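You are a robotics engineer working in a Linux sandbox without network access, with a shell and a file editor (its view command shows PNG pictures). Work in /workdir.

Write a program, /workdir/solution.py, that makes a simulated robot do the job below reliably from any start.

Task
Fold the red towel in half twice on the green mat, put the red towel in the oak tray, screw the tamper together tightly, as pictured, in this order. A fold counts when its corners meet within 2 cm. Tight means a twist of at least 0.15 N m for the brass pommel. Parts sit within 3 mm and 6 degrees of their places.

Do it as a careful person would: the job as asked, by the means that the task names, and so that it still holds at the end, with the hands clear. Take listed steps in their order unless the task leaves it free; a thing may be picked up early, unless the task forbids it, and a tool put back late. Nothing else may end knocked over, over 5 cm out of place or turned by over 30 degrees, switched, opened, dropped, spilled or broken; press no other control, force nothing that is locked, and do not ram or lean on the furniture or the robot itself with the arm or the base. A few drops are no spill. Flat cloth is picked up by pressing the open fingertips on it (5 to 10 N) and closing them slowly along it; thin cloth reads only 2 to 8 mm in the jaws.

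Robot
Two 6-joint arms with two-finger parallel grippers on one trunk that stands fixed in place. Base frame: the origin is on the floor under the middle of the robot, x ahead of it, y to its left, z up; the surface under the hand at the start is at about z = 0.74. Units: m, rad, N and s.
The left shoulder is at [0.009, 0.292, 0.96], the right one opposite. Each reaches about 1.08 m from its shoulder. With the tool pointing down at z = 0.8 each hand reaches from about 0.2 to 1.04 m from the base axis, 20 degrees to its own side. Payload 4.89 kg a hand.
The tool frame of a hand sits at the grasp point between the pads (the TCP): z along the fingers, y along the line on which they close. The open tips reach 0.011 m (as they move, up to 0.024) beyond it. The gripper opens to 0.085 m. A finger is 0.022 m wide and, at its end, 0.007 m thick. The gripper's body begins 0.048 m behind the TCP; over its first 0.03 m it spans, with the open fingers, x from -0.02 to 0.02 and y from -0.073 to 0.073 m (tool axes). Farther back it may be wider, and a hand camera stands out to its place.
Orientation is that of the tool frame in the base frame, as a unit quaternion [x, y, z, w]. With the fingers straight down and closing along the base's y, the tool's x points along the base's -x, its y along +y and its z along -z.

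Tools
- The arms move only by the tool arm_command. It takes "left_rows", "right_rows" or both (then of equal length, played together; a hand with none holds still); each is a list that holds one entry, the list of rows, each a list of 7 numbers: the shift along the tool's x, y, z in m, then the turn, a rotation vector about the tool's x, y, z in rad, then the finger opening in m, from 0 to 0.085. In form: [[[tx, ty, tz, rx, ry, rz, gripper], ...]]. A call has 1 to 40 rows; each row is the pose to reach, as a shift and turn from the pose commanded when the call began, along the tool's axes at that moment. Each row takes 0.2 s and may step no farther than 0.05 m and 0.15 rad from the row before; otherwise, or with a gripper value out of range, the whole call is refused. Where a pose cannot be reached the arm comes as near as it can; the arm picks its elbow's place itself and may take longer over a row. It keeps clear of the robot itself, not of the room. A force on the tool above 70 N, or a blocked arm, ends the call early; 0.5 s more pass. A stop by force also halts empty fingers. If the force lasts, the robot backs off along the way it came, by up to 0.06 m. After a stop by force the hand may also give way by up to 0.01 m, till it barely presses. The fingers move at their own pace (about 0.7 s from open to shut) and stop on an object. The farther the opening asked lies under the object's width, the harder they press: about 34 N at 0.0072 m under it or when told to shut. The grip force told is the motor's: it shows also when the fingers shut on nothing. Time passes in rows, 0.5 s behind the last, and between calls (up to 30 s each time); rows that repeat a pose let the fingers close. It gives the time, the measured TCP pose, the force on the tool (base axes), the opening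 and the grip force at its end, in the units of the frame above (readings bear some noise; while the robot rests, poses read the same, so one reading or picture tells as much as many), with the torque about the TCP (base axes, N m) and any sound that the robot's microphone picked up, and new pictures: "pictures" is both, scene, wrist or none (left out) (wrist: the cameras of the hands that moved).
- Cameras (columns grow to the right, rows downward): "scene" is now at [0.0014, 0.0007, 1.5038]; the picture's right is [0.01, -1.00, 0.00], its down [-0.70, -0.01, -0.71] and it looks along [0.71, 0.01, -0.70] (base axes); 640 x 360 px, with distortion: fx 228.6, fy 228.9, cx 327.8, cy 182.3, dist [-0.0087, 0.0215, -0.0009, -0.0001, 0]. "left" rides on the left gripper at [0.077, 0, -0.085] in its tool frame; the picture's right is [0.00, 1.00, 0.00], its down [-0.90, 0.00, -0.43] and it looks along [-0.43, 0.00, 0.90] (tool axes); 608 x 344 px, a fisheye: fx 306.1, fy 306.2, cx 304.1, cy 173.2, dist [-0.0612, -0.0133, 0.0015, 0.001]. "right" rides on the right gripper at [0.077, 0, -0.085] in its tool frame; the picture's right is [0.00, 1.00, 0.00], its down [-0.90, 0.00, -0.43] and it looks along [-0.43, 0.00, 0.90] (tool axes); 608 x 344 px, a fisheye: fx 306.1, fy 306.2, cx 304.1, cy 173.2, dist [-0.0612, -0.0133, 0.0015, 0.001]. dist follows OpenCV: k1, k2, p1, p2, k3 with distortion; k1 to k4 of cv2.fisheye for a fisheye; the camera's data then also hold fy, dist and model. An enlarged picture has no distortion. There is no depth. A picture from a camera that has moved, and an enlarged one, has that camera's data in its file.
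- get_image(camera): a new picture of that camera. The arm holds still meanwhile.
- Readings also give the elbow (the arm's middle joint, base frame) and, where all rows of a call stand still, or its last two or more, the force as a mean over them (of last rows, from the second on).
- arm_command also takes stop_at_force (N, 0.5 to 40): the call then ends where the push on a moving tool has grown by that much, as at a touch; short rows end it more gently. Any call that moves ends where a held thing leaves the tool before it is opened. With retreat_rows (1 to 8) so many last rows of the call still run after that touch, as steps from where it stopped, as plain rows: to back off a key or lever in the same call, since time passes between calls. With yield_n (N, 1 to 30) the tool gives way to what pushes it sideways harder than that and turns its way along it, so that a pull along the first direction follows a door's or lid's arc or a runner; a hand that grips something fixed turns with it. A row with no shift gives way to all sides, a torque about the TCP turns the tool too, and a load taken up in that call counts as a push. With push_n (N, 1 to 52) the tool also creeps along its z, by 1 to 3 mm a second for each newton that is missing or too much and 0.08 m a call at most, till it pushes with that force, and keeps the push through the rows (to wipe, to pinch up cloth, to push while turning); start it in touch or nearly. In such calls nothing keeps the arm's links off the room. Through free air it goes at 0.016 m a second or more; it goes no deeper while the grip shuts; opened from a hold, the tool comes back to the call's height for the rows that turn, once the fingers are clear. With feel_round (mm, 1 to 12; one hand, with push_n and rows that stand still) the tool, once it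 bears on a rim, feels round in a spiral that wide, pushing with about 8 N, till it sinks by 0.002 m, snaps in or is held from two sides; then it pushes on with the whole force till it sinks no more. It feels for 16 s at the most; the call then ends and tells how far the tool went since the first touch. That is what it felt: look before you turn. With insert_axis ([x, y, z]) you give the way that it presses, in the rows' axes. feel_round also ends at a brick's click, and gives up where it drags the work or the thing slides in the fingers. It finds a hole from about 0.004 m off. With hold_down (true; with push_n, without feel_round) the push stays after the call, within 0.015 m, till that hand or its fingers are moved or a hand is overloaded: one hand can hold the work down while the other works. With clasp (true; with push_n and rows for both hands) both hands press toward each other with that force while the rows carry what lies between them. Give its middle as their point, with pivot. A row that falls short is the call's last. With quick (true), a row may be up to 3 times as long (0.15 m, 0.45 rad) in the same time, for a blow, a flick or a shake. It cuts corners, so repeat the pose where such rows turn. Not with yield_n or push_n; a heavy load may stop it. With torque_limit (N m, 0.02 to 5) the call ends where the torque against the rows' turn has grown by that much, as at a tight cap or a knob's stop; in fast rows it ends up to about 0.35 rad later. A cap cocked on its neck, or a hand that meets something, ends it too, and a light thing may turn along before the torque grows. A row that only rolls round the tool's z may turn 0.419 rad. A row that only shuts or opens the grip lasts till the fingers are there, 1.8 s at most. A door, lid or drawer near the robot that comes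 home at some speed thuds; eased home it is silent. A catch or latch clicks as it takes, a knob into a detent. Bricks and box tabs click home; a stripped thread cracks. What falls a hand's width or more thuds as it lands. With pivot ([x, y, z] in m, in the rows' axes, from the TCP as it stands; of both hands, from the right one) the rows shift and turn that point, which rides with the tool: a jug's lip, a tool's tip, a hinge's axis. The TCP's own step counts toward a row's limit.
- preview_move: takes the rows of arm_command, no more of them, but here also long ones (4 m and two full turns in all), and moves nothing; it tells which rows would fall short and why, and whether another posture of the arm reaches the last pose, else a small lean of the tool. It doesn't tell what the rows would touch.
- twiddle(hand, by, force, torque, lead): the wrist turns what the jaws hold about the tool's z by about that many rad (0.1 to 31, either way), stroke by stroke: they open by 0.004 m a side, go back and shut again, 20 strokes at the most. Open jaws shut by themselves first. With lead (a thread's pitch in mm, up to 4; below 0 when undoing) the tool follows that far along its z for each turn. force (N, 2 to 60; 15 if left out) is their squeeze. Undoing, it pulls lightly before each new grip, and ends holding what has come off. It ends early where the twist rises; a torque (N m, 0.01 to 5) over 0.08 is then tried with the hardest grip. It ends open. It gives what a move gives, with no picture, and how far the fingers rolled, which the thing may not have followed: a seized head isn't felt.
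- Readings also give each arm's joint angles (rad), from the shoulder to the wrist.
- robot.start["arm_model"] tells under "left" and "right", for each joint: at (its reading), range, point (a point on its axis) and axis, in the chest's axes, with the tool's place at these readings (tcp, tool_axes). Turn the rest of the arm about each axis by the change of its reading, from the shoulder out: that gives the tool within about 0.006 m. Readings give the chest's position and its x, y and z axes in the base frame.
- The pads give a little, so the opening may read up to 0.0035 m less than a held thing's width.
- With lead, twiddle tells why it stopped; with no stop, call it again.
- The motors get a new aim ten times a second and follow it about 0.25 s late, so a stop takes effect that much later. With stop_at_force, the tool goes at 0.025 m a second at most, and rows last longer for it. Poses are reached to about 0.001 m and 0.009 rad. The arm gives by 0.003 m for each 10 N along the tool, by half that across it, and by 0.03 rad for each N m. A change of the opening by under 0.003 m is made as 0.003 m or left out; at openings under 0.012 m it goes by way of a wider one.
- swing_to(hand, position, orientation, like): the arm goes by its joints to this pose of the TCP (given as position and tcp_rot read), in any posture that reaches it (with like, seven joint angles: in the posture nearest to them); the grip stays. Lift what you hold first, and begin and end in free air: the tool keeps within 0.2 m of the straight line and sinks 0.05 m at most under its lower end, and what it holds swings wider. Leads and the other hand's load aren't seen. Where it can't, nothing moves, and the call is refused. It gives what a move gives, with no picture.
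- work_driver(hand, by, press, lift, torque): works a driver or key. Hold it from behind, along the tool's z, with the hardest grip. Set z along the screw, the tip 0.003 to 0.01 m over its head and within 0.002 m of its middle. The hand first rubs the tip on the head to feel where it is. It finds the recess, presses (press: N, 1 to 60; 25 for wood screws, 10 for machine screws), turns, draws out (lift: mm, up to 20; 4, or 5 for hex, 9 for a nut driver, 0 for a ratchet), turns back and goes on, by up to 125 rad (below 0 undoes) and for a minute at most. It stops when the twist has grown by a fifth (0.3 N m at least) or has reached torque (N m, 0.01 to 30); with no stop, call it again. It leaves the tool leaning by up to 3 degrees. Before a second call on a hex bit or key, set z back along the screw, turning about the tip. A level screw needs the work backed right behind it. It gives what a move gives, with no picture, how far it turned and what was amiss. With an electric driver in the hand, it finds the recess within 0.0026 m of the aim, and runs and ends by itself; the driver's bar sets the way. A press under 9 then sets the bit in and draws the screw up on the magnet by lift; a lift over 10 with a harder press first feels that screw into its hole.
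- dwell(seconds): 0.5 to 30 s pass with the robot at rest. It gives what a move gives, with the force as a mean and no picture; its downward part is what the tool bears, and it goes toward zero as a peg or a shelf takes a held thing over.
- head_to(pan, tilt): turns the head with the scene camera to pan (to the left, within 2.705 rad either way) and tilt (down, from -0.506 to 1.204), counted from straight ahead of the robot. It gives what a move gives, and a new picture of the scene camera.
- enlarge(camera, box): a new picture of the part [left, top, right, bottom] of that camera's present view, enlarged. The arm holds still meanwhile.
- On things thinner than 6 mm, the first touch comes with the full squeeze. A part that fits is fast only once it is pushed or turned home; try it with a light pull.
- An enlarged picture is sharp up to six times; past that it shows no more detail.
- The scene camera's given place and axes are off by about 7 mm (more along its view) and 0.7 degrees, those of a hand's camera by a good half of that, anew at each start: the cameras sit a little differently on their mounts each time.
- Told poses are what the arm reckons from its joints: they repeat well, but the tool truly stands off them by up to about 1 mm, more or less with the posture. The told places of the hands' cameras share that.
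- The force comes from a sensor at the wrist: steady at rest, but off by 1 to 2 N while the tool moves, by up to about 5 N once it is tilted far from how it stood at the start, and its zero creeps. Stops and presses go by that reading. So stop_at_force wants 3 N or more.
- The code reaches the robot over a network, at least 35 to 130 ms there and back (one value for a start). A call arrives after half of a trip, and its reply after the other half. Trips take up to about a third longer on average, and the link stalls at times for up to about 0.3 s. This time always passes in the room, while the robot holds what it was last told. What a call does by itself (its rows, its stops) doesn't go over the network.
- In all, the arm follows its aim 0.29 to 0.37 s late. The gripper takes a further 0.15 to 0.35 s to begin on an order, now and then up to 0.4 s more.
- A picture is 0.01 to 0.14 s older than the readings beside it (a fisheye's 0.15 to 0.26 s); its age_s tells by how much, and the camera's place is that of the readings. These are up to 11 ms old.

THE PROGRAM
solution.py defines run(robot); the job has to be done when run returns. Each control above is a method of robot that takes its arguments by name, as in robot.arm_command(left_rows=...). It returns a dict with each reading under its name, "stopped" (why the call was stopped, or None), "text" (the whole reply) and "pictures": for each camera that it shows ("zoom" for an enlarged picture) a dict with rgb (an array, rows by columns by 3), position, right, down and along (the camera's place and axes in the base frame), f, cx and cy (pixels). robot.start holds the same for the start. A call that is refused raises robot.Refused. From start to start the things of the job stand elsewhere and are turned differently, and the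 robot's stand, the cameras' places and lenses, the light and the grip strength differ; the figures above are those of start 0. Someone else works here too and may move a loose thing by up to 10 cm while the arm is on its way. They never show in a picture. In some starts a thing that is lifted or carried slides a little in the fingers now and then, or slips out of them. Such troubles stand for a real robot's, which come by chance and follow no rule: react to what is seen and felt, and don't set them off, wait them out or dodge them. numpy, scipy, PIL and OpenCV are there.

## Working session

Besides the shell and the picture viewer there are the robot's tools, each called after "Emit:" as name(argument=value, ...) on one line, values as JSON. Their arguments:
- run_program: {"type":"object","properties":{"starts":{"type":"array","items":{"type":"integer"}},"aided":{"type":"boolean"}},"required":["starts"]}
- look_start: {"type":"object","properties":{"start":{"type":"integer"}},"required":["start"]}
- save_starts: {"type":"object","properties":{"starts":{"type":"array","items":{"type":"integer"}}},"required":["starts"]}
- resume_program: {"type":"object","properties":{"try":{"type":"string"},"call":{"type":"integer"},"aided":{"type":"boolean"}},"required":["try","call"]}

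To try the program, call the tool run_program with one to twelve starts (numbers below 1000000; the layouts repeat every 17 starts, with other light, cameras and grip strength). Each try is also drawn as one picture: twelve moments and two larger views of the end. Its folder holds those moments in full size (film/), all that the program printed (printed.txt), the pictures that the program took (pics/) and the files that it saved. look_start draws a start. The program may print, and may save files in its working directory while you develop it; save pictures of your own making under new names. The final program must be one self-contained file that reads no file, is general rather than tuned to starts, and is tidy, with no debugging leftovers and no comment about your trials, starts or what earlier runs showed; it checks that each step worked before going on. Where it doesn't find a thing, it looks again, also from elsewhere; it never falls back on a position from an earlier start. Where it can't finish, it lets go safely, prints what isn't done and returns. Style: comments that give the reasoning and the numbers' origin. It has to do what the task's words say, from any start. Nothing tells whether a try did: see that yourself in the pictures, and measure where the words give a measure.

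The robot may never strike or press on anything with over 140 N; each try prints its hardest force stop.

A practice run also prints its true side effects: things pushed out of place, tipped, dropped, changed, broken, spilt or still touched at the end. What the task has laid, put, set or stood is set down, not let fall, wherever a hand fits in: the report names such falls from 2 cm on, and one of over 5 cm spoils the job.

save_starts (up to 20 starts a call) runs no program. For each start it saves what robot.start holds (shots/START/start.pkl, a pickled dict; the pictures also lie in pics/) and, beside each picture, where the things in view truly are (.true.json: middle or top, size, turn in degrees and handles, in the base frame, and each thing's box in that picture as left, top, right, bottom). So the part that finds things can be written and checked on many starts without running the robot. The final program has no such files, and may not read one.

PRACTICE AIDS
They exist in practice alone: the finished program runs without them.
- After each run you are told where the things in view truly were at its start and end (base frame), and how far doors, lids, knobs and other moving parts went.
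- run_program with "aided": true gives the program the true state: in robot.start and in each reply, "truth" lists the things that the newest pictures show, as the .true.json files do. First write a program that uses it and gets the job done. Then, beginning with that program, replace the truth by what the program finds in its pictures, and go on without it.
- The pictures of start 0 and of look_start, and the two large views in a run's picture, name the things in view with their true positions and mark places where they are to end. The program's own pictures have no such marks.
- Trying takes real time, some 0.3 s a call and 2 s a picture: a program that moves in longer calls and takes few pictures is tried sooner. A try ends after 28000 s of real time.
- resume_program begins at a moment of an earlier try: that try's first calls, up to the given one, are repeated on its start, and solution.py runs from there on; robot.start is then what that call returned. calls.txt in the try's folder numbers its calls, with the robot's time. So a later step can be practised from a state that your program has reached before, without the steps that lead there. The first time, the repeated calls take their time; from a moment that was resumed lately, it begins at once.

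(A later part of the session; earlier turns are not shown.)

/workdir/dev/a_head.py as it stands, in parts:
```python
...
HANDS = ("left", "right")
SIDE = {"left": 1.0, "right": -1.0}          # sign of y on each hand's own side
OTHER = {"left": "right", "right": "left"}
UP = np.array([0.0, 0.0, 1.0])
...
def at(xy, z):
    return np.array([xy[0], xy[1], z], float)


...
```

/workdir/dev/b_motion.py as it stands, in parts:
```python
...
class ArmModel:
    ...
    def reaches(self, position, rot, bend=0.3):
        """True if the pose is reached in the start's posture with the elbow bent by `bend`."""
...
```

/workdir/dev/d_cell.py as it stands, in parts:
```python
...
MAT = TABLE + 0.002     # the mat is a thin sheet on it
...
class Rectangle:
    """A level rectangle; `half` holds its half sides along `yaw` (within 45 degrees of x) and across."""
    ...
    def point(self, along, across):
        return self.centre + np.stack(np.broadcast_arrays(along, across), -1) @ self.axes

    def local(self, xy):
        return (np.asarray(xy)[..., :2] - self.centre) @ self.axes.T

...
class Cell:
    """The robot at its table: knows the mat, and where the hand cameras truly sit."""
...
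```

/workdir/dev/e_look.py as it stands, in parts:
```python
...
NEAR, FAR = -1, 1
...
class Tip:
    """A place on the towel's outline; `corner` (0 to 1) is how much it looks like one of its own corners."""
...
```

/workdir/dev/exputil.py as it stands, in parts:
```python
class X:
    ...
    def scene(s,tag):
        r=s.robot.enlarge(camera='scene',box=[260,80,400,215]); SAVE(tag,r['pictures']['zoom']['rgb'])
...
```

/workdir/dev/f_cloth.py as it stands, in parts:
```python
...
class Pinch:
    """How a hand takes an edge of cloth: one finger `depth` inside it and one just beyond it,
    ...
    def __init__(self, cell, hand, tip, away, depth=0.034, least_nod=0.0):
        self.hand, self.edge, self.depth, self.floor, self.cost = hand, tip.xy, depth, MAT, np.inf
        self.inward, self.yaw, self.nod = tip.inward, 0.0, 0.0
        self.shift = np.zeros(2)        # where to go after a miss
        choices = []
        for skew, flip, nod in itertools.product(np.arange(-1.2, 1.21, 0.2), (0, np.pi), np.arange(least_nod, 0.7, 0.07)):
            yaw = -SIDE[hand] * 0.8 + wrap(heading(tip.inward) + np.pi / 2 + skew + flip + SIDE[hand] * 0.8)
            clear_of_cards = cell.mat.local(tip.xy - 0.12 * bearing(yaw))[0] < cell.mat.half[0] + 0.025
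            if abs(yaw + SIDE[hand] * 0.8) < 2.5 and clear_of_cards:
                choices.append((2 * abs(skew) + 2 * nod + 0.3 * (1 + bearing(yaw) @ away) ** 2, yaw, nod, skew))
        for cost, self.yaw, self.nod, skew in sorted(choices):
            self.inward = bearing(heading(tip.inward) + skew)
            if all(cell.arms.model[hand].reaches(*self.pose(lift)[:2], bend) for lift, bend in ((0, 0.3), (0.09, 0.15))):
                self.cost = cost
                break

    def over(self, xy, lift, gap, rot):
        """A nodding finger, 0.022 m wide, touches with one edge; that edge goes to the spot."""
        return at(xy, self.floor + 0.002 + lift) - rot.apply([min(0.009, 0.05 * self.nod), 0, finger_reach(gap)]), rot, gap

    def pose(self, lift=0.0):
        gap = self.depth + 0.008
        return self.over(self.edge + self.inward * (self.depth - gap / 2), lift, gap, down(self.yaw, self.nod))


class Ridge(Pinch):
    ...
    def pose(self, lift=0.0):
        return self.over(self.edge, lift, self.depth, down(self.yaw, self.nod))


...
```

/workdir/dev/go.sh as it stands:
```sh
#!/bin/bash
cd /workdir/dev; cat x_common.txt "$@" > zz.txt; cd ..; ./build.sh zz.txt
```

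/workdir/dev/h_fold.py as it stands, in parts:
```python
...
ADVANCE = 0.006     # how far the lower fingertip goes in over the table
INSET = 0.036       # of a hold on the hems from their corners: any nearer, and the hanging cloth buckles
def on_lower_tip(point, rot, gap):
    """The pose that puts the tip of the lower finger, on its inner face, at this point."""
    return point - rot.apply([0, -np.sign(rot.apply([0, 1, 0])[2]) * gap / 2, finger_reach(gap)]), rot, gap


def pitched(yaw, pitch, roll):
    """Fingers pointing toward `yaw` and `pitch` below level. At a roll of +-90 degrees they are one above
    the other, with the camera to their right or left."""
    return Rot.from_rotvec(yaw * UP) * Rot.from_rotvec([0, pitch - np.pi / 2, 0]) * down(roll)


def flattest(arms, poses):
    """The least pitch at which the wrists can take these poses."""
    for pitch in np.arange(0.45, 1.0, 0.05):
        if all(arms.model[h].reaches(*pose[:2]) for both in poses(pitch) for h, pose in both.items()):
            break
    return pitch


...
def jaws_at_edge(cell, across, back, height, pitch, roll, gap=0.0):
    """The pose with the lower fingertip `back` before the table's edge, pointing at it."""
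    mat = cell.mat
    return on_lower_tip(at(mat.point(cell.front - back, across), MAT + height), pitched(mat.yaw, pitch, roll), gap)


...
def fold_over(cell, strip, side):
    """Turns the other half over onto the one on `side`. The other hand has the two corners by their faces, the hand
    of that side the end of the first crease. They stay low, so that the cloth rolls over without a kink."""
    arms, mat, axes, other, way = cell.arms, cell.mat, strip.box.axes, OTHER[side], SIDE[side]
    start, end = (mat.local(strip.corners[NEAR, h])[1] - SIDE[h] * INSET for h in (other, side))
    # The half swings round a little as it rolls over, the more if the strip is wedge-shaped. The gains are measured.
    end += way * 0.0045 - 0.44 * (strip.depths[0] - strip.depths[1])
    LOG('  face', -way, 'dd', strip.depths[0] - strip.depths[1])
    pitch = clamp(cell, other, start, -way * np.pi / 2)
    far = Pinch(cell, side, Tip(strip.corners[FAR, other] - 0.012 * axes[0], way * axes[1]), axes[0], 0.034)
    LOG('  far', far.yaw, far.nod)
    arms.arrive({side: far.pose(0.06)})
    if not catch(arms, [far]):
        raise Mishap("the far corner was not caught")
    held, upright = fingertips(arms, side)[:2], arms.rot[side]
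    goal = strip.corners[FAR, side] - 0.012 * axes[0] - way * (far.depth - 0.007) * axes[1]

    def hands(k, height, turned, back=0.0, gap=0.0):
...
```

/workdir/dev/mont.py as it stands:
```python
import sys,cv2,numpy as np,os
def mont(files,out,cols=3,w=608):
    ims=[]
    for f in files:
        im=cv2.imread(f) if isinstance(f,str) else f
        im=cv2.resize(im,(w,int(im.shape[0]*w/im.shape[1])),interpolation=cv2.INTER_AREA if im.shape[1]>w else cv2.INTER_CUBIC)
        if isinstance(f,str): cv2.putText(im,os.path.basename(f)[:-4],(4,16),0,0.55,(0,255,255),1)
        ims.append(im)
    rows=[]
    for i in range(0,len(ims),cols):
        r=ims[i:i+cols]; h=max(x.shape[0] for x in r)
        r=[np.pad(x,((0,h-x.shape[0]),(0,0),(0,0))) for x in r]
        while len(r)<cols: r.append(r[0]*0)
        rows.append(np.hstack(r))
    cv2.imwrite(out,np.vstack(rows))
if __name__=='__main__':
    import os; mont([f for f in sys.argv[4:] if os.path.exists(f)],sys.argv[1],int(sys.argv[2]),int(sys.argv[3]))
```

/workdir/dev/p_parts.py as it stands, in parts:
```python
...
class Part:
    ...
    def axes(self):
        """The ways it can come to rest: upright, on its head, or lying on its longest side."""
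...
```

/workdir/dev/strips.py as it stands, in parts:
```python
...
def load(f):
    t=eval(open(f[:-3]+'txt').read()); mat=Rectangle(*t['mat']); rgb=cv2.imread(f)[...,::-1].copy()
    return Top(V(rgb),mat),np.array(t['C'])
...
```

```bash
cd /workdir/dev; cat > mirror.py <<'E'
exec(open('/workdir/dev/tools.py').read())
_TRUTH={}
def LOG(*a): pass
mats=set()
for n in range(17):
    for t in json.load(open(glob.glob(f'/workdir/shots/{n}/pics/*scene.true.json')[0])) if 0 else []: pass
for f in glob.glob('/workdir/runs/0[5-8]*/log.txt'):
    m=re.search(r'^mat \[(\S+), (\S+)\]',open(f).read(),re.M)
    if m: mats.add((round(float(m[1])/0.05-0.9)*0.05+0.045,round(float(m[2])/0.05-0.1)*0.05+0.005))
print(mats)
class R: start=pickle.load(open('/workdir/shots/0/start.pkl','rb'))
for c in sorted(mats):
  cell=Cell(R); cell.mat=mat=Rectangle(c,[0.15,0.215],0); cell.front=-0.175; arms=cell.arms; axes=mat.axes
  for side in HANDS:
    other,way=OTHER[side],SIDE[side]
    cor={(e,h):mat.point(-0.197+(0.18 if e==FAR else 0),0.02+SIDE[h]*0.125) for e in (NEAR,FAR) for h in HANDS}
    start,end=(mat.local(cor[NEAR,h])[1]-SIDE[h]*INSET for h in (other,side))
    P=lambda hand,across,roll: flattest(arms,lambda pitch:[{hand:jaws_at_edge(cell,across,*a,pitch,roll,g)} for a,g in (((0.05,-0.03),0.05),((-ADVANCE,0.007),0))])
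    pitch=P(other,start,-way*np.pi/2)
    far=Pinch(cell,side,Tip(cor[FAR,other]-0.012*axes[0],way*axes[1]),axes[0],0.034)
    held=far.edge+far.inward*0.034; upright=far.pose()[1]; goal=cor[FAR,side]-0.012*axes[0]-way*0.027*axes[1]
    def hands(k,height,turned,back=0.0,gap=0.0):
        lean=Rot.from_rotvec(-way*0.7*k*at(axes[0],0))*Rot.from_rotvec(way*k*twist*UP)*upright
        spot=at(held+k*(goal-held)+way*back*axes[1],MAT+height+0.4*back); roll=way*(0.98*turned-0.5)*np.pi
        return {other:jaws_at_edge(cell,start+k*(end-start),back-ADVANCE+0.002*k,height,pitch,roll,gap),side:on_lower_tip(spot,lean,gap)}
    for twist in np.arange(0,0.6,0.05):
        if arms.model[side].reaches(*hands(1,0.08,1,0.06)[side][:2]): break
    ok={h:''.join('.' if arms.model[h].reaches(*hands(*p)[h][:2],0.15) else 'X' for p in ((0,0.02,0.1),(0.1,0.04,0.45),(0.3,0.05,0.85),(0.6,0.045,1),(0.85,0.035,1),(1,0.012,1),(1,0.08,1,0.06))) for h in HANDS}
    low=P('left',end,np.pi/2)
    hp=lambda al,h,p:on_lower_tip(at(mat.point(-0.03+al,end),MAT+h),pitched(0,p,np.pi/2),0)[:2]
    ok2=''.join('.' if arms.model['left'].reaches(*hp(*p),0.15) else 'X' for p in ((0.02,0.22,1.1),(0.08,0.21,1.1),(0.04,0.1,1.0),(-0.064,0.014,0.85)))
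    print(np.round(c,3),side,'pitch %.2f far yaw %.2f nod %.2f cost %.2f twist %.2f'%(pitch,far.yaw,far.nod,far.cost,twist),ok,'low %.2f'%low,ok2)
E
python3 mirror.py
```

```text
{(1.595, 0.005), (0.7450000000000001, 0.005), (0.7450000000000001, -0.045000000000000005), (0.8450000000000001, 0.005), (0.795, -0.045000000000000005), (0.7450000000000001, -0.095)}
[ 0.745 -0.095] left pitch 0.45 far yaw -3.14 nod 0.00 cost 0.00 twist 0.15 {'left': '.......', 'right': '.......'} low 0.45 ....
[ 0.745 -0.095] right pitch 0.45 far yaw 2.94 nod 0.00 cost 0.40 twist 0.25 {'left': '.......', 'right': '.......'} low 0.45 ....
[ 0.745 -0.045] left pitch 0.45 far yaw -3.14 nod 0.00 cost 0.00 twist 0.25 {'left': '.......', 'right': '.......'} low 0.45 ....
[ 0.745 -0.045] right pitch 0.45 far yaw 2.94 nod 0.00 cost 0.40 twist 0.15 {'left': '.......', 'right': '.......'} low 0.45 ....
[0.745 0.005] left pitch 0.45 far yaw -3.14 nod 0.00 cost 0.00 twist 0.35 {'left': '.......', 'right': '.......'} low 0.45 ....
[0.745 0.005] right pitch 0.45 far yaw 2.94 nod 0.00 cost 0.40 twist 0.05 {'left': '.......', 'right': '.......'} low 0.45 ....
[ 0.795 -0.045] left pitch 0.45 far yaw -3.14 nod 0.00 cost 0.00 twist 0.25 {'left': '.......', 'right': '.......'} low 0.45 ....
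[ 0.795 -0.045] right pitch 0.45 far yaw 2.94 nod 0.00 cost 0.40 twist 0.15 {'left': '.......', 'right': '.......'} low 0.45 ....
[0.845 0.005] left pitch 0.45 far yaw -3.14 nod 0.00 cost 0.00 twist 0.35 {'left': '.......', 'right': '.......'} low 0.45 ....
[0.845 0.005] right pitch 0.45 far yaw -0.00 nod 0.21 cost 1.62 twist 0.00 {'left': '.......', 'right': '.......'} low 0.45 ....
[1.595 0.005] left pitch 0.95 far yaw 1.20 nod 0.63 cost inf twist 0.55 {'left': 'XXXXXXX', 'right': 'XXXXXXX'} low 0.95 XXXX
[1.595 0.005] right pitch 0.95 far yaw -1.20 nod 0.63 cost inf twist 0.55 {'left': 'XXXXXXX', 'right': 'XXXXXXX'} low 0.95 XXXX
```

```bash
cd /workdir/dev; grep -h "^  far\|^  twist" ../runs/08[67]_start*/log.txt | tr '\n' ' '; echo; python3 - <<'E'
s=open('f_cloth.py').read()
s=s.replace("2 * abs(skew) + 2 * nod +","2 * abs(skew) + 2 * abs(nod) +").replace("rot.apply([min(0.009, 0.05 * self.nod), 0,","rot.apply([np.clip(0.05 * self.nod, -0.009, 0.009), 0,")
open('f_cloth.py','w').write(s)
s=open('h_fold.py').read()
s=s.replace("way * axes[1]), axes[0], 0.034)","way * axes[1] - 0.05 * axes[0]), axes[0], 0.034, -0.21)")
open('h_fold.py','w').write(s)
s=open('mirror.py').read()
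s=s.replace("way*axes[1]),axes[0],0.034)","way*axes[1]-0.05*axes[0]),axes[0],0.034,-0.21)")
open('mirror.py','w').write(s)
E
python3 mirror.py | head -11; grep -n "^[A-Z_, ]* = " p_parts.py q_tamper.py | cut -c1-170
```

```text
  far -3.115 0.0   twist 0.3   far 0.038 0.07   twist 0.0   far 0.044 0.14   twist 0.0   far -3.123 0.0   twist 0.2   far -3.125 0.0   twist 0.2   far -3.126 0.0   twist 0.1   far -2.949 0.0   twist 0.15   far -3.133 0.0   twist 0.3   far -3.122 0.0   twist 0.3   far -3.115 0.0   twist 0.1   far -3.129 0.0   twist 0.2   far -0.007 0.07   twist 0.0   far 0.012 0.07   twist 0.0   far -3.109 0.0   twist 0.1   far -3.122 0.0   twist 0.3   far -2.942 0.0   twist 0.15   far -2.942 0.0   twist 0.15   far -3.123 0.0   twist 0.3   far -3.122 0.0   twist 0.3   far -3.131 0.0   twist 0.3   far 0.036 0.07   twist 0.0   far -3.137 0.0   twist 0.25   far -2.706 0.0   twist 0.0   far 0.026 0.14   twist 0.0   far 0.022 0.07   twist 0.0 
{(1.595, 0.005), (0.7450000000000001, 0.005), (0.7450000000000001, -0.045000000000000005), (0.8450000000000001, 0.005), (0.795, -0.045000000000000005), (0.7450000000000001, -0.095)}
[ 0.745 -0.095] left pitch 0.45 far yaw -3.09 nod 0.00 cost 0.00 twist 0.10 {'left': '.......', 'right': '.......'} low 0.45 ....
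[ 0.745 -0.095] right pitch 0.45 far yaw 3.09 nod 0.00 cost 0.00 twist 0.40 {'left': '.......', 'right': '.......'} low 0.45 ....
[ 0.745 -0.045] left pitch 0.45 far yaw -3.09 nod 0.00 cost 0.00 twist 0.20 {'left': '.......', 'right': '.......'} low 0.45 ....
[ 0.745 -0.045] right pitch 0.45 far yaw 3.09 nod 0.00 cost 0.00 twist 0.30 {'left': '.......', 'right': '.......'} low 0.45 ....
[0.745 0.005] left pitch 0.45 far yaw -3.09 nod 0.00 cost 0.00 twist 0.30 {'left': '.......', 'right': '.......'} low 0.45 ....
[0.745 0.005] right pitch 0.45 far yaw 3.09 nod 0.00 cost 0.00 twist 0.20 {'left': '.......', 'right': '.......'} low 0.45 ....
[ 0.795 -0.045] left pitch 0.45 far yaw -3.09 nod 0.00 cost 0.00 twist 0.20 {'left': '.......', 'right': '.......'} low 0.45 ....
[ 0.795 -0.045] right pitch 0.45 far yaw 3.09 nod 0.00 cost 0.00 twist 0.30 {'left': '.......', 'right': '.......'} low 0.45 ....
[0.845 0.005] left pitch 0.45 far yaw -3.09 nod 0.00 cost 0.00 twist 0.30 {'left': '.......', 'right': '.......'} low 0.45 ....
[0.845 0.005] right pitch 0.45 far yaw 3.09 nod -0.21 cost 0.42 twist 0.00 {'left': '.......', 'right': '.......'} low 0.45 ....
p_parts.py:31:DISC = Part("tamping disc", [[(0, 24.5), (14.5, 24.5)], [(15, 9), (24, 9)], [(24, 4), (74, 4)]], (0, 0), 33,
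p_parts.py:33:COLLAR = Part("blue collar", [[(0, 29), (9, 29), (10, 28)]], (10, 10), 5,
p_parts.py:35:GRIP = Part("walnut grip", [[(0, 12.5), (23.5, 17), (34.5, 17), (36, 15)]], (4.5, 4.5), 29,
p_parts.py:37:POMMEL = Part("brass pommel", [[(0, 16.5), (1, 17), (14, 17), (16.5, 12), (18, 3)]], (4.5, 0), 7,
q_tamper.py:75:PARTS = (DISC, COLLAR, GRIP, POMMEL)            # from the bottom up, as the card pictures them
q_tamper.py:76:LEVELS = np.array([0.015, 0.025, 0.061, 0.080])    # the stack's shoulder with one to four of them
q_tamper.py:77:LEAD = 0.00125      # the stud is an M8
q_tamper.py:78:TIGHT = 0.25        # N m: the 0.15 asked for, with room for the torque reading's noise of 0.03
```

```bash
cd /workdir/dev; cp old/v91/f_cloth.py .; sed -i 's/axes\[0\], 0.034, -0.21)/axes[0], 0.034)/' h_fold.py; sed -i 's/CAP=750/CAP=330/' exp17.txt; ./go.sh exp17.txt; for d in ../runs/08[67]_start*; do echo -n "${d: -3} $(grep -m1 -B3 'ridges' $d/log.txt | grep -o '^\[[0-9]*s' | tail -1) $(grep -m1 '  face' $d/log.txt | cut -c7-11); "; done
```

```text
185 [129s ; 197  ; 198 [683s ; 199 [125s ; 200 [292s ; 201 [143s ; 202 [275s ; 203 [472s ; 204 [611s ; 205 [123s ; 206  ; 210  ; 207 [238s  1.0 ; 208  ; 209 [102s  1.0 ; 211 [190s  -1.0; 212 [124s  1.0 ; 213 [571s  -1.0; 214 [258s  1.0 ; 215 [368s ; 216 [172s  -1.0; 221 [98s  -1.0; 222   1.0 ; 223   -1.0; 
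```

Emit:
run_program(starts=[302,303,308,309,311,185,205,209,212,207,221,199], aided=true)

```text
start 302: the program ran to its end; ended at 333 s after 178 calls; force stops 0; side effects: none; picture: runs/092_start302/film.png
truly, at the start (base frame, m): red towel middle [0.768, -0.094, 0.766], its own corners [[0.71, -0.116, 0.747], [0.8, -0.196, 0.75], [0.831, -0.125, 0.743], [0.717, 0.011, 0.743]], 20% lying open; green mat top [0.745, -0.095, 0.742], turned -90.0 degrees; towel tray top [0.715, 0.236, 0.746], turned -85.0 degrees; tamping disc middle [0.911, -0.353, 0.777], turned -77.0 degrees; blue levelling collar middle [0.708, -0.376, 0.745], turned 58.0 degrees; walnut tamper grip middle [0.837, -0.388, 0.758], turned 56.0 degrees; brass pommel middle [0.606, -0.437, 0.749], turned 25.0 degrees; new seal middle [0.675, -0.503, 0.745], turned -90.0 degrees; brass crown disc middle [0.655, -0.581, 0.745], turned -90.0 degrees; cracked seal middle [0.76, -0.503, 0.745], turned -90.0 degrees; oak tray middle [0.715, 0.236, 0.754], turned -85.0 degrees; knurled nut middle [0.655, -0.653, 0.748], turned -90.0 degrees
truly, at the end (base frame, m): red towel middle [0.746, -0.1, 0.749], its own corners [[0.557, -0.083, 0.747], [0.822, 0.03, 0.745], [0.734, -0.084, 0.752], [0.675, -0.272, 0.743]], 65% lying open; green mat top [0.745, -0.095, 0.742], turned -90.0 degrees; towel tray top [0.715, 0.236, 0.746], turned -85.0 degrees; tamping disc middle [0.911, -0.353, 0.777], turned -77.0 degrees; blue levelling collar middle [0.708, -0.376, 0.745], turned 58.0 degrees; walnut tamper grip middle [0.837, -0.388, 0.758], turned 56.0 degrees; brass pommel middle [0.606, -0.437, 0.749], turned 25.0 degrees; new seal middle [0.675, -0.503, 0.745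], turned -90.0 degrees; cracked seal middle [0.76, -0.503, 0.745], turned -90.0 degrees; brass crown disc middle [0.655, -0.581, 0.745], turned -90.0 degrees; knurled nut middle [0.655, -0.653, 0.748], turned -90.0 degrees; yellow tray middle [0.72, -0.76, 0.751], turned -90.0 degrees; leaflet middle [1.04, 0.007, 0.873], turned -79.0 degrees; leaflet middle [1.009, -0.67, 0.873], turned -90.0 degrees
the towel does not lie folded in the tray; trying again

start 303: the program ran to its end; ended at 260 s after 128 calls; force stops 0; side effects: none; picture: runs/092_start303/film.png
truly, at the start (base frame, m): red towel middle [0.731, 0.002, 0.76], its own corners [[0.675, -0.051, 0.745], [0.786, -0.076, 0.746], [0.798, -0.062, 0.743], [0.667, 0.106, 0.744]], 22% lying open; towel tray top [0.725, 0.335, 0.746], turned -96.0 degrees; tamping disc middle [0.909, -0.269, 0.777], turned 93.0 degrees; blue levelling collar middle [0.765, -0.276, 0.745], turned 75.0 degrees; walnut tamper grip middle [0.688, -0.272, 0.758], turned -161.0 degrees; brass pommel middle [0.859, -0.342, 0.749], turned 149.0 degrees; new seal middle [0.675, -0.403, 0.745], turned -90.0 degrees; oak tray middle [0.725, 0.335, 0.754], turned -96.0 degrees; brass crown disc middle [0.655, -0.481, 0.745], turned -90.0 degrees; cracked seal middle [0.76, -0.403, 0.745], turned -90.0 degrees; knurled nut middle [0.655, -0.553, 0.748], turned -90.0 degrees
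truly, at the end (base frame, m): red towel middle [0.716, 0.342, 0.75], its own corners [[0.626, 0.298, 0.749], [0.628, 0.301, 0.754], [0.618, 0.307, 0.747], [0.621, 0.306, 0.749]], 27% lying open; green mat top [0.745, 0.005, 0.742], turned -90.0 degrees; towel tray top [0.725, 0.335, 0.746], turned -96.0 degrees; tamping disc middle [0.909, -0.269, 0.777], turned 93.0 degrees; blue levelling collar middle [0.765, -0.276, 0.745], turned 75.0 degrees; walnut tamper grip middle [0.688, -0.272, 0.758], turned -161.0 degrees; brass pommel middle [0.859, -0.342, 0.749], turned 149.0 degrees; new seal middle [0.675, -0.403, 0.745], turned -90.0 degrees; cracked seal middle [0.76, -0.403, 0.745], turned -90.0 degrees; brass crown disc middle [0.655, -0.481, 0.745], turned -90.0 degrees; oak tray middle [0.725, 0.335, 0.754], turned -96.0 degrees; knurled nut middle [0.655, -0.553, 0.748], turned -90.0 degrees; yellow tray middle [0.72, -0.66, 0.751], turned -90.0 degrees; leaflet middle [1.009, -0.57, 0.873], turned -90.0 degrees

start 308: the program ran to its end; ended at 342 s after 184 calls; force stops 0; side effects: none; picture: runs/092_start308/film.png
truly, at the start (base frame, m): red towel middle [0.862, 0.061, 0.762], its own corners [[0.81, 0.041, 0.744], [0.916, -0.017, 0.745], [0.929, 0.005, 0.747], [0.796, 0.152, 0.743]], 20% lying open; green mat top [0.845, 0.005, 0.742], turned -90.0 degrees; towel tray top [0.814, 0.347, 0.746], turned -93.0 degrees; tamping disc middle [0.955, -0.303, 0.777], turned 157.0 degrees; blue levelling collar middle [0.877, -0.252, 0.745], turned -93.0 degrees; walnut tamper grip middle [0.72, -0.26, 0.758], turned -9.0 degrees; brass pommel middle [0.784, -0.312, 0.749], turned 55.0 degrees; oak tray middle [0.814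, 0.347, 0.754], turned -93.0 degrees; new seal middle [0.775, -0.403, 0.745], turned -90.0 degrees; brass crown disc middle [0.755, -0.481, 0.745], turned -90.0 degrees; knurled nut middle [0.755, -0.553, 0.748], turned -90.0 degrees; cracked seal middle [0.86, -0.403, 0.745], turned -90.0 degrees
truly, at the end (base frame, m): red towel middle [0.738, 0.012, 0.744], its own corners [[0.654, -0.108, 0.752], [0.662, -0.111, 0.744], [0.655, 0.133, 0.727], [0.672, 0.128, 0.758]], 50% lying open; green mat top [0.845, 0.005, 0.742], turned -90.0 degrees; towel tray top [0.814, 0.347, 0.746], turned -93.0 degrees; tamping disc middle [0.955, -0.303, 0.777], turned 157.0 degrees; blue levelling collar middle [0.877, -0.252, 0.745], turned -93.0 degrees; walnut tamper grip middle [0.72, -0.26, 0.758], turned -9.0 degrees; brass pommel middle [0.784, -0.312, 0.749], turned 55.0 degrees; new seal middle [0.775, -0.403, 0.745], turned -90.0 degrees; cracked seal middle [0.86, -0.403, 0.745], turned -90.0 degrees; brass crown disc middle [0.755, -0.481, 0.745], turned -90.0 degrees; knurled nut middle [0.755, -0.553, 0.748], turned -90.0 degrees; yellow tray middle [0.82, -0.66, 0.751], turned -90.0 degrees; leaflet middle [1.109, -0.57, 0.873], turned -90.0 degrees
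the towel slipped out of the fingers; trying again
the towel's hems were not caught; trying again
the first fold is askew; trying again

start 309: the program ran to its end; ended at 334 s after 172 calls; force stops 0; side effects: none; picture: runs/092_start309/film.png
truly, at the start (base frame, m): red towel middle [0.783, -0.088, 0.763], its own corners [[0.728, -0.098, 0.743], [0.813, -0.185, 0.749], [0.817, -0.104, 0.795], [0.804, 0.027, 0.743]], 25% lying open; green mat top [0.745, -0.095, 0.742], turned -90.0 degrees; towel tray top [0.723, 0.239, 0.746], turned -91.0 degrees; tamping disc middle [1.057, -0.33, 0.777], turned -48.0 degrees; blue levelling collar middle [0.655, -0.357, 0.745], turned 100.0 degrees; walnut tamper grip middle [0.827, -0.474, 0.758], turned -178.0 degrees; brass pommel middle [0.758, -0.362, 0.749], turned -57.0 degrees; oak tray middle [0.723, 0.239, 0.754], turned -91.0 degrees; new seal middle [0.675, -0.503, 0.745], turned -90.0 degrees; brass crown disc middle [0.655, -0.581, 0.745], turned -90.0 degrees; cracked seal middle [0.76, -0.503, 0.745], turned -90.0 degrees; knurled nut middle [0.655, -0.653, 0.748], turned -90.0 degrees; yellow tray middle [0.72, -0.76, 0.751], turned -90.0 degrees; leaflet middle [1.039, -0.028, 0.873], turned -91.0 degrees
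truly, at the end (base frame, m): red towel middle [0.707, -0.091, 0.759], its own corners [[0.778, -0.229, 0.743], [0.734, -0.133, 0.751], [0.646, -0.111, 0.749], [0.687, -0.186, 0.746]], 29% lying open; green mat top [0.745, -0.095, 0.742], turned -90.0 degrees; towel tray top [0.723, 0.239, 0.746], turned -91.0 degrees; tamping disc middle [1.057, -0.33, 0.777], turned -48.0 degrees; blue levelling collar middle [0.655, -0.357, 0.745], turned 100.0 degrees; walnut tamper grip middle [0.827, -0.474, 0.758], turned -178.0 degrees; brass pommel middle [0.758, -0.362, 0.749], turned -57.0 degrees; new seal middle [0.675, -0.503, 0.745], turned -90.0 degrees; cracked seal middle [0.76, -0.503, 0.745], turned -90.0 degrees; brass crown disc middle [0.655, -0.581, 0.745], turned -90.0 degrees; knurled nut middle [0.655, -0.653, 0.748], turned -90.0 degrees; yellow tray middle [0.72, -0.76, 0.751], turned -90.0 degrees; leaflet middle [1.039, -0.028, 0.873], turned -91.0 degrees; leaflet middle [1.009, -0.67, 0.873], turned -90.0 degrees
the second fold is askew; trying again
the towel slipped out of the fingers; trying again

start 311: the program ran to its end; ended at 278 s after 145 calls; force stops 0; side effects: none; picture: runs/092_start311/film.png
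truly, at the start (base frame, m): red towel middle [0.772, -0.002, 0.76], its own corners [[0.697, -0.026, 0.743], [0.777, -0.102, 0.748], [0.811, -0.078, 0.743], [0.759, 0.121, 0.744]], 25% lying open; green mat top [0.745, 0.005, 0.742], turned -90.0 degrees; towel tray top [0.755, 0.342, 0.746], turned -92.0 degrees; tamping disc middle [0.908, -0.184, 0.778], turned -156.0 degrees; blue levelling collar middle [0.783, -0.266, 0.745], turned -76.0 degrees; walnut tamper grip middle [0.86, -0.334, 0.758], turned 15.0 degrees; brass pommel middle [0.614, -0.304, 0.749], turned 46.0 degrees; new seal middle [0.675, -0.403, 0.745], turned -90.0 degrees; brass crown disc middle [0.655, -0.481, 0.745], turned -90.0 degrees; oak tray middle [0.755, 0.342, 0.754], turned -92.0 degrees; cracked seal middle [0.76, -0.403, 0.745], turned -90.0 degrees; knurled nut middle [0.655, -0.553, 0.748], turned -90.0 degrees
truly, at the end (base frame, m): red towel middle [0.753, 0.334, 0.75], its own corners [[0.673, 0.393, 0.761], [0.669, 0.386, 0.758], [0.677, 0.398, 0.751], [0.673, 0.399, 0.754]], 26% lying open; green mat top [0.745, 0.005, 0.742], turned -90.0 degrees; towel tray top [0.755, 0.342, 0.746], turned -92.0 degrees; tamping disc middle [0.908, -0.184, 0.778], turned -156.0 degrees; blue levelling collar middle [0.783, -0.266, 0.745], turned -76.0 degrees; walnut tamper grip middle [0.86, -0.334, 0.758], turned 15.0 degrees; brass pommel middle [0.614, -0.304, 0.749], turned 46.0 degrees; new seal middle [0.675, -0.403, 0.745], turned -90.0 degrees; cracked seal middle [0.76, -0.403, 0.745], turned -90.0 degrees; oak tray middle [0.755, 0.342, 0.754], turned -92.0 degrees; brass crown disc middle [0.655, -0.481, 0.745], turned -90.0 degrees; knurled nut middle [0.655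, -0.553, 0.748], turned -90.0 degrees; yellow tray middle [0.72, -0.66, 0.751], turned -90.0 degrees; leaflet middle [1.009, -0.57, 0.873], turned -90.0 degrees

start 185: the program ran to its end; ended at 368 s after 194 calls; force stops 0; side effects: none; picture: runs/092_start185/film.png
truly, at the start (base frame, m): red towel middle [0.798, 0.028, 0.76], its own corners [[0.74, -0.005, 0.743], [0.846, -0.066, 0.75], [0.858, -0.021, 0.743], [0.757, 0.139, 0.743]], 23% lying open; green mat top [0.745, 0.005, 0.742], turned -90.0 degrees; towel tray top [0.746, 0.333, 0.746], turned -89.0 degrees; tamping disc middle [0.711, -0.32, 0.777], turned 31.0 degrees; blue levelling collar middle [0.808, -0.279, 0.745], turned -69.0 degrees; walnut tamper grip middle [0.94, -0.072, 0.758], turned 13.0 degrees; brass pommel middle [0.896, -0.257, 0.749], turned -62.0 degrees; new seal middle [0.675, -0.403, 0.745], turned -90.0 degrees; brass crown disc middle [0.655, -0.481, 0.745], turned -90.0 degrees; cracked seal middle [0.76, -0.403, 0.745], turned -90.0 degrees; knurled nut middle [0.655, -0.553, 0.748], turned -90.0 degrees; oak tray middle [0.746, 0.333, 0.754], turned -89.0 degrees; yellow tray middle [0.72, -0.66, 0.751], turned -90.0 degrees
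truly, at the end (base frame, m): red towel middle [0.636, -0.055, 0.746], its own corners [[0.555, -0.111, 0.741], [0.552, -0.105, 0.736], [0.569, -0.123, 0.752], [0.562, -0.117, 0.746]], 26% lying open; green mat top [0.745, 0.005, 0.742], turned -90.0 degrees; towel tray top [0.746, 0.333, 0.746], turned -89.0 degrees; tamping disc middle [0.711, -0.32, 0.777], turned 31.0 degrees; blue levelling collar middle [0.808, -0.279, 0.745], turned -69.0 degrees; walnut tamper grip middle [0.94, -0.072, 0.758], turned 13.0 degrees; brass pommel middle [0.896, -0.257, 0.749], turned -62.0 degrees; new seal middle [0.675, -0.403, 0.745], turned -90.0 degrees; cracked seal middle [0.76, -0.403, 0.745], turned -90.0 degrees; brass crown disc middle [0.655, -0.481, 0.745], turned -90.0 degrees; knurled nut middle [0.655, -0.553, 0.748], turned -90.0 degrees; yellow tray middle [0.72, -0.66, 0.751], turned -90.0 degrees; leaflet middle [1.009, -0.57, 0.873], turned -90.0 degrees
the second fold is askew; trying again

start 205: the program ran to its end; ended at 365 s after 198 calls; force stops 0; side effects: none; picture: runs/092_start205/film.png
truly, at the start (base frame, m): red towel middle [0.83, -0.013, 0.76], its own corners [[0.754, -0.026, 0.746], [0.821, -0.111, 0.744], [0.84, -0.098, 0.759], [0.848, 0.105, 0.744]], 21% lying open; green mat top [0.845, 0.005, 0.742], turned -90.0 degrees; towel tray top [0.842, 0.336, 0.746], turned -90.0 degrees; tamping disc middle [0.814, -0.321, 0.777], turned -137.0 degrees; blue levelling collar middle [0.912, -0.229, 0.746], turned -125.0 degrees; walnut tamper grip middle [0.935, -0.33, 0.758], turned 19.0 degrees; brass pommel middle [0.72, -0.236, 0.749], turned 7.0 degrees; brass crown disc middle [0.755, -0.481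, 0.745], turned -90.0 degrees; new seal middle [0.775, -0.403, 0.745], turned -90.0 degrees; knurled nut middle [0.755, -0.553, 0.748], turned -90.0 degrees; cracked seal middle [0.86, -0.403, 0.745], turned -90.0 degrees; yellow tray middle [0.82, -0.66, 0.751], turned -90.0 degrees; oak tray middle [0.842, 0.336, 0.754], turned -90.0 degrees
truly, at the end (base frame, m): red towel middle [0.863, 0.013, 0.748], its own corners [[0.935, -0.17, 0.743], [0.761, 0.094, 0.757], [0.912, 0.176, 0.765], [0.777, -0.091, 0.743]], 51% lying open; green mat top [0.845, 0.005, 0.742], turned -90.0 degrees; towel tray top [0.842, 0.336, 0.746], turned -90.0 degrees; tamping disc middle [0.814, -0.321, 0.777], turned -137.0 degrees; blue levelling collar middle [0.912, -0.229, 0.746], turned -125.0 degrees; walnut tamper grip middle [0.935, -0.33, 0.758], turned 19.0 degrees; brass pommel middle [0.72, -0.236, 0.749], turned 7.0 degrees; new seal middle [0.775, -0.403, 0.745], turned -90.0 degrees; cracked seal middle [0.86, -0.403, 0.745], turned -90.0 degrees; brass crown disc middle [0.755, -0.481, 0.745], turned -90.0 degrees; knurled nut middle [0.755, -0.553, 0.748], turned -90.0 degrees; leaflet middle [1.124, -0.013, 0.873], turned -88.0 degrees; yellow tray middle [0.82, -0.66, 0.751], turned -90.0 degrees; leaflet middle [1.109, -0.57, 0.873], turned -90.0 degrees
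the towel slipped out of the fingers; trying again

start 209: the program ran to its end; ended at 285 s after 145 calls; force stops 0; side effects: none; picture: runs/092_start209/film.png
truly, at the start (base frame, m): red towel middle [0.772, -0.002, 0.76], its own corners [[0.697, -0.026, 0.743], [0.777, -0.102, 0.748], [0.811, -0.078, 0.743], [0.759, 0.121, 0.744]], 25% lying open; green mat top [0.745, 0.005, 0.742], turned -90.0 degrees; towel tray top [0.755, 0.342, 0.746], turned -92.0 degrees; tamping disc middle [0.908, -0.184, 0.778], turned -156.0 degrees; blue levelling collar middle [0.783, -0.266, 0.745], turned -76.0 degrees; walnut tamper grip middle [0.86, -0.334, 0.758], turned 15.0 degrees; brass pommel middle [0.614, -0.304, 0.749], turned 46.0 degrees; brass crown disc middle [0.655, -0.481, 0.745], turned -90.0 degrees; new seal middle [0.675, -0.403, 0.745], turned -90.0 degrees; knurled nut middle [0.655, -0.553, 0.748], turned -90.0 degrees; cracked seal middle [0.76, -0.403, 0.745], turned -90.0 degrees; yellow tray middle [0.72, -0.66, 0.751], turned -90.0 degrees; leaflet middle [1.009, -0.57, 0.873], turned -90.0 degrees; oak tray middle [0.755, 0.342, 0.754], turned -92.0 degrees
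truly, at the end (base frame, m): red towel middle [0.749, 0.344, 0.75], its own corners [[0.668, 0.402, 0.758], [0.668, 0.4, 0.759], [0.674, 0.406, 0.751], [0.666, 0.403, 0.757]], 26% lying open; green mat top [0.745, 0.005, 0.742], turned -90.0 degrees; towel tray top [0.755, 0.342, 0.746], turned -92.0 degrees; tamping disc middle [0.908, -0.184, 0.778], turned -156.0 degrees; blue levelling collar middle [0.783, -0.266, 0.745], turned -76.0 degrees; walnut tamper grip middle [0.86, -0.334, 0.758], turned 15.0 degrees; brass pommel middle [0.614, -0.304, 0.749], turned 46.0 degrees; new seal middle [0.675, -0.403, 0.745], turned -90.0 degrees; cracked seal middle [0.76, -0.403, 0.745], turned -90.0 degrees; oak tray middle [0.755, 0.342, 0.754], turned -92.0 degrees; brass crown disc middle [0.655, -0.481, 0.745], turned -90.0 degrees; knurled nut middle [0.655, -0.553, 0.748], turned -90.0 degrees; yellow tray middle [0.72, -0.66, 0.751], turned -90.0 degrees; leaflet middle [1.009, -0.57, 0.873], turned -90.0 degrees

start 212: the program ran to its end; ended at 430 s after 239 calls; force stops 0; side effects: none; picture: runs/092_start212/film.png
truly, at the start (base frame, m): red towel middle [0.763, 0.007, 0.76], its own corners [[0.69, 0.002, 0.743], [0.752, -0.091, 0.747], [0.785, -0.05, 0.771], [0.826, 0.122, 0.743]], 24% lying open; green mat top [0.745, 0.005, 0.742], turned -90.0 degrees; towel tray top [0.713, 0.328, 0.746], turned -91.0 degrees; tamping disc middle [0.917, -0.284, 0.777], turned 153.0 degrees; blue levelling collar middle [0.752, -0.317, 0.745], turned -62.0 degrees; walnut tamper grip middle [0.836, -0.266, 0.758], turned -44.0 degrees; brass pommel middle [0.679, -0.235, 0.749], turned -20.0 degrees; new seal middle [0.675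, -0.403, 0.745], turned -90.0 degrees; cracked seal middle [0.76, -0.403, 0.745], turned -90.0 degrees; brass crown disc middle [0.655, -0.481, 0.745], turned -90.0 degrees; knurled nut middle [0.655, -0.553, 0.748], turned -90.0 degrees; yellow tray middle [0.72, -0.66, 0.751], turned -90.0 degrees; leaflet middle [1.009, -0.57, 0.873], turned -90.0 degrees; oak tray middle [0.713, 0.328, 0.754], turned -91.0 degrees
truly, at the end (base frame, m): red towel middle [0.709, 0.327, 0.75], its own corners [[0.629, 0.387, 0.751], [0.632, 0.382, 0.752], [0.624, 0.387, 0.747], [0.625, 0.388, 0.749]], 27% lying open; green mat top [0.745, 0.005, 0.742], turned -90.0 degrees; towel tray top [0.713, 0.328, 0.746], turned -91.0 degrees; tamping disc middle [0.917, -0.284, 0.777], turned 153.0 degrees; blue levelling collar middle [0.752, -0.317, 0.745], turned -62.0 degrees; walnut tamper grip middle [0.836, -0.266, 0.758], turned -44.0 degrees; brass pommel middle [0.679, -0.235, 0.749], turned -20.0 degrees; new seal middle [0.675, -0.403, 0.745], turned -90.0 degrees; cracked seal middle [0.76, -0.403, 0.745], turned -90.0 degrees; oak tray middle [0.713, 0.328, 0.754], turned -91.0 degrees; brass crown disc middle [0.655, -0.481, 0.745], turned -90.0 degrees; knurled nut middle [0.655, -0.553, 0.748], turned -90.0 degrees; yellow tray middle [0.72, -0.66, 0.751], turned -90.0 degrees; leaflet middle [1.009, -0.57, 0.873], turned -90.0 degrees

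start 207: the program ran to its end; ended at 480 s after 248 calls; force stops 1, the hardest at 70 N; side effects: none; picture: runs/092_start207/film.png
truly, at the start (base frame, m): red towel middle [0.783, -0.088, 0.763], its own corners [[0.728, -0.098, 0.743], [0.813, -0.185, 0.749], [0.817, -0.104, 0.795], [0.804, 0.027, 0.743]], 25% lying open; green mat top [0.745, -0.095, 0.742], turned -90.0 degrees; towel tray top [0.723, 0.239, 0.746], turned -91.0 degrees; tamping disc middle [1.057, -0.33, 0.777], turned -48.0 degrees; blue levelling collar middle [0.655, -0.357, 0.745], turned 100.0 degrees; walnut tamper grip middle [0.827, -0.474, 0.758], turned -178.0 degrees; brass pommel middle [0.758, -0.362, 0.749], turned -57.0 degrees; new seal middle [0.675, -0.503, 0.745], turned -90.0 degrees; brass crown disc middle [0.655, -0.581, 0.745], turned -90.0 degrees; oak tray middle [0.723, 0.239, 0.754], turned -91.0 degrees; cracked seal middle [0.76, -0.503, 0.745], turned -90.0 degrees; knurled nut middle [0.655, -0.653, 0.748], turned -90.0 degrees
truly, at the end (base frame, m): red towel middle [0.708, 0.226, 0.751], its own corners [[0.621, 0.171, 0.751], [0.632, 0.188, 0.774], [0.628, 0.166, 0.747], [0.628, 0.168, 0.751]], 26% lying open; green mat top [0.745, -0.095, 0.742], turned -90.0 degrees; towel tray top [0.723, 0.239, 0.746], turned -91.0 degrees; tamping disc middle [1.057, -0.33, 0.777], turned -48.0 degrees; blue levelling collar middle [0.655, -0.357, 0.745], turned 100.0 degrees; walnut tamper grip middle [0.827, -0.474, 0.758], turned -178.0 degrees; brass pommel middle [0.758, -0.362, 0.749], turned -57.0 degrees; new seal middle [0.675, -0.503, 0.745], turned -90.0 degrees; brass crown disc middle [0.655, -0.581, 0.745],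 turned -90.0 degrees; cracked seal middle [0.76, -0.503, 0.745], turned -90.0 degrees; knurled nut middle [0.655, -0.653, 0.748], turned -90.0 degrees; oak tray middle [0.723, 0.239, 0.754], turned -91.0 degrees; yellow tray middle [0.72, -0.76, 0.751], turned -90.0 degrees; leaflet middle [1.009, -0.67, 0.873], turned -90.0 degrees
the towel slipped out of the fingers; trying again

start 221: the program ran to its end; ended at 442 s after 237 calls; force stops 1, the hardest at 70 N; side effects: none; picture: runs/092_start221/film.png
truly, at the start (base frame, m): red towel middle [0.752, -0.069, 0.759], its own corners [[0.696, -0.089, 0.743], [0.788, -0.161, 0.748], [0.823, -0.126, 0.743], [0.709, 0.045, 0.743]], 23% lying open; towel tray top [0.775, 0.306, 0.746], turned -90.0 degrees; tamping disc middle [0.908, -0.333, 0.777], turned -94.0 degrees; blue levelling collar middle [0.813, -0.302, 0.745], turned 6.0 degrees; walnut tamper grip middle [0.654, -0.443, 0.758], turned -44.0 degrees; brass pommel middle [0.731, -0.312, 0.749], turned -172.0 degrees; new seal middle [0.725, -0.453, 0.745], turned -90.0 degrees; brass crown disc middle [0.705, -0.531, 0.745], turned -90.0 degrees; knurled nut middle [0.705, -0.603, 0.748], turned -90.0 degrees; cracked seal middle [0.81, -0.453, 0.745], turned -90.0 degrees; oak tray middle [0.775, 0.306, 0.754], turned -90.0 degrees
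truly, at the end (base frame, m): red towel middle [0.702, 0.317, 0.77], its own corners [[0.682, 0.385, 0.759], [0.685, 0.36, 0.767], [0.663, 0.324, 0.771], [0.682, 0.38, 0.755]], 21% lying open; green mat top [0.795, -0.045, 0.742], turned -90.0 degrees; towel tray top [0.775, 0.306, 0.746], turned -90.0 degrees; tamping disc middle [0.908, -0.333, 0.777], turned -94.0 degrees; blue levelling collar middle [0.813, -0.302, 0.745], turned 6.0 degrees; walnut tamper grip middle [0.654, -0.443, 0.758], turned -44.0 degrees; brass pommel middle [0.731, -0.312, 0.749], turned -172.0 degrees; new seal middle [0.725, -0.453, 0.745], turned -90.0 degrees; cracked seal middle [0.81, -0.453, 0.745], turned -90.0 degrees; brass crown disc middle [0.705, -0.531, 0.745], turned -90.0 degrees; knurled nut middle [0.705, -0.603, 0.748], turned -90.0 degrees; yellow tray middle [0.77, -0.71, 0.751], turned -90.0 degrees; leaflet middle [1.059, -0.62, 0.873], turned -90.0 degrees
the towel does not lie folded in the tray; trying again

start 199: the program ran to its end; ended at 405 s after 232 calls; force stops 0; side effects: none; picture: runs/092_start199/film.png
truly, at the start (base frame, m): red towel middle [0.784, -0.039, 0.759], its own corners [[0.705, -0.056, 0.747], [0.779, -0.14, 0.748], [0.804, -0.127, 0.743], [0.795, 0.085, 0.743]], 22% lying open; green mat top [0.745, -0.045, 0.742], turned -90.0 degrees; towel tray top [0.725, 0.304, 0.746], turned -92.0 degrees; tamping disc middle [0.622, -0.355, 0.777], turned -159.0 degrees; blue levelling collar middle [1.004, -0.252, 0.745], turned -12.0 degrees; walnut tamper grip middle [0.878, -0.34, 0.758], turned -83.0 degrees; brass pommel middle [0.747, -0.323, 0.749], turned 40.0 degrees; new seal middle [0.675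, -0.453, 0.745], turned -90.0 degrees; brass crown disc middle [0.655, -0.531, 0.745], turned -90.0 degrees; cracked seal middle [0.76, -0.453, 0.745], turned -90.0 degrees; knurled nut middle [0.655, -0.603, 0.748], turned -90.0 degrees; oak tray middle [0.725, 0.304, 0.754], turned -92.0 degrees
truly, at the end (base frame, m): red towel middle [0.73, -0.049, 0.744], its own corners [[0.604, -0.221, 0.747], [0.618, 0.118, 0.743], [0.851, 0.121, 0.749], [0.832, -0.225, 0.765]], 97% lying open; green mat top [0.745, -0.045, 0.742], turned -90.0 degrees; towel tray top [0.725, 0.304, 0.746], turned -92.0 degrees; tamping disc middle [0.622, -0.355, 0.777], turned -159.0 degrees; blue levelling collar middle [1.004, -0.252, 0.745], turned -12.0 degrees; walnut tamper grip middle [0.878, -0.34, 0.758], turned -83.0 degrees; brass pommel middle [0.747, -0.323, 0.749], turned 40.0 degrees; new seal middle [0.675, -0.453, 0.745], turned -90.0 degrees; cracked seal middle [0.76, -0.453, 0.745], turned -90.0 degrees; brass crown disc middle [0.655, -0.531, 0.745], turned -90.0 degrees; knurled nut middle [0.655, -0.603, 0.748], turned -90.0 degrees; yellow tray middle [0.72, -0.71, 0.751], turned -90.0 degrees; leaflet middle [1.009, -0.62, 0.873], turned -90.0 degrees; leaflet middle [1.055, 0.032, 0.873], turned -75.0 degrees
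```

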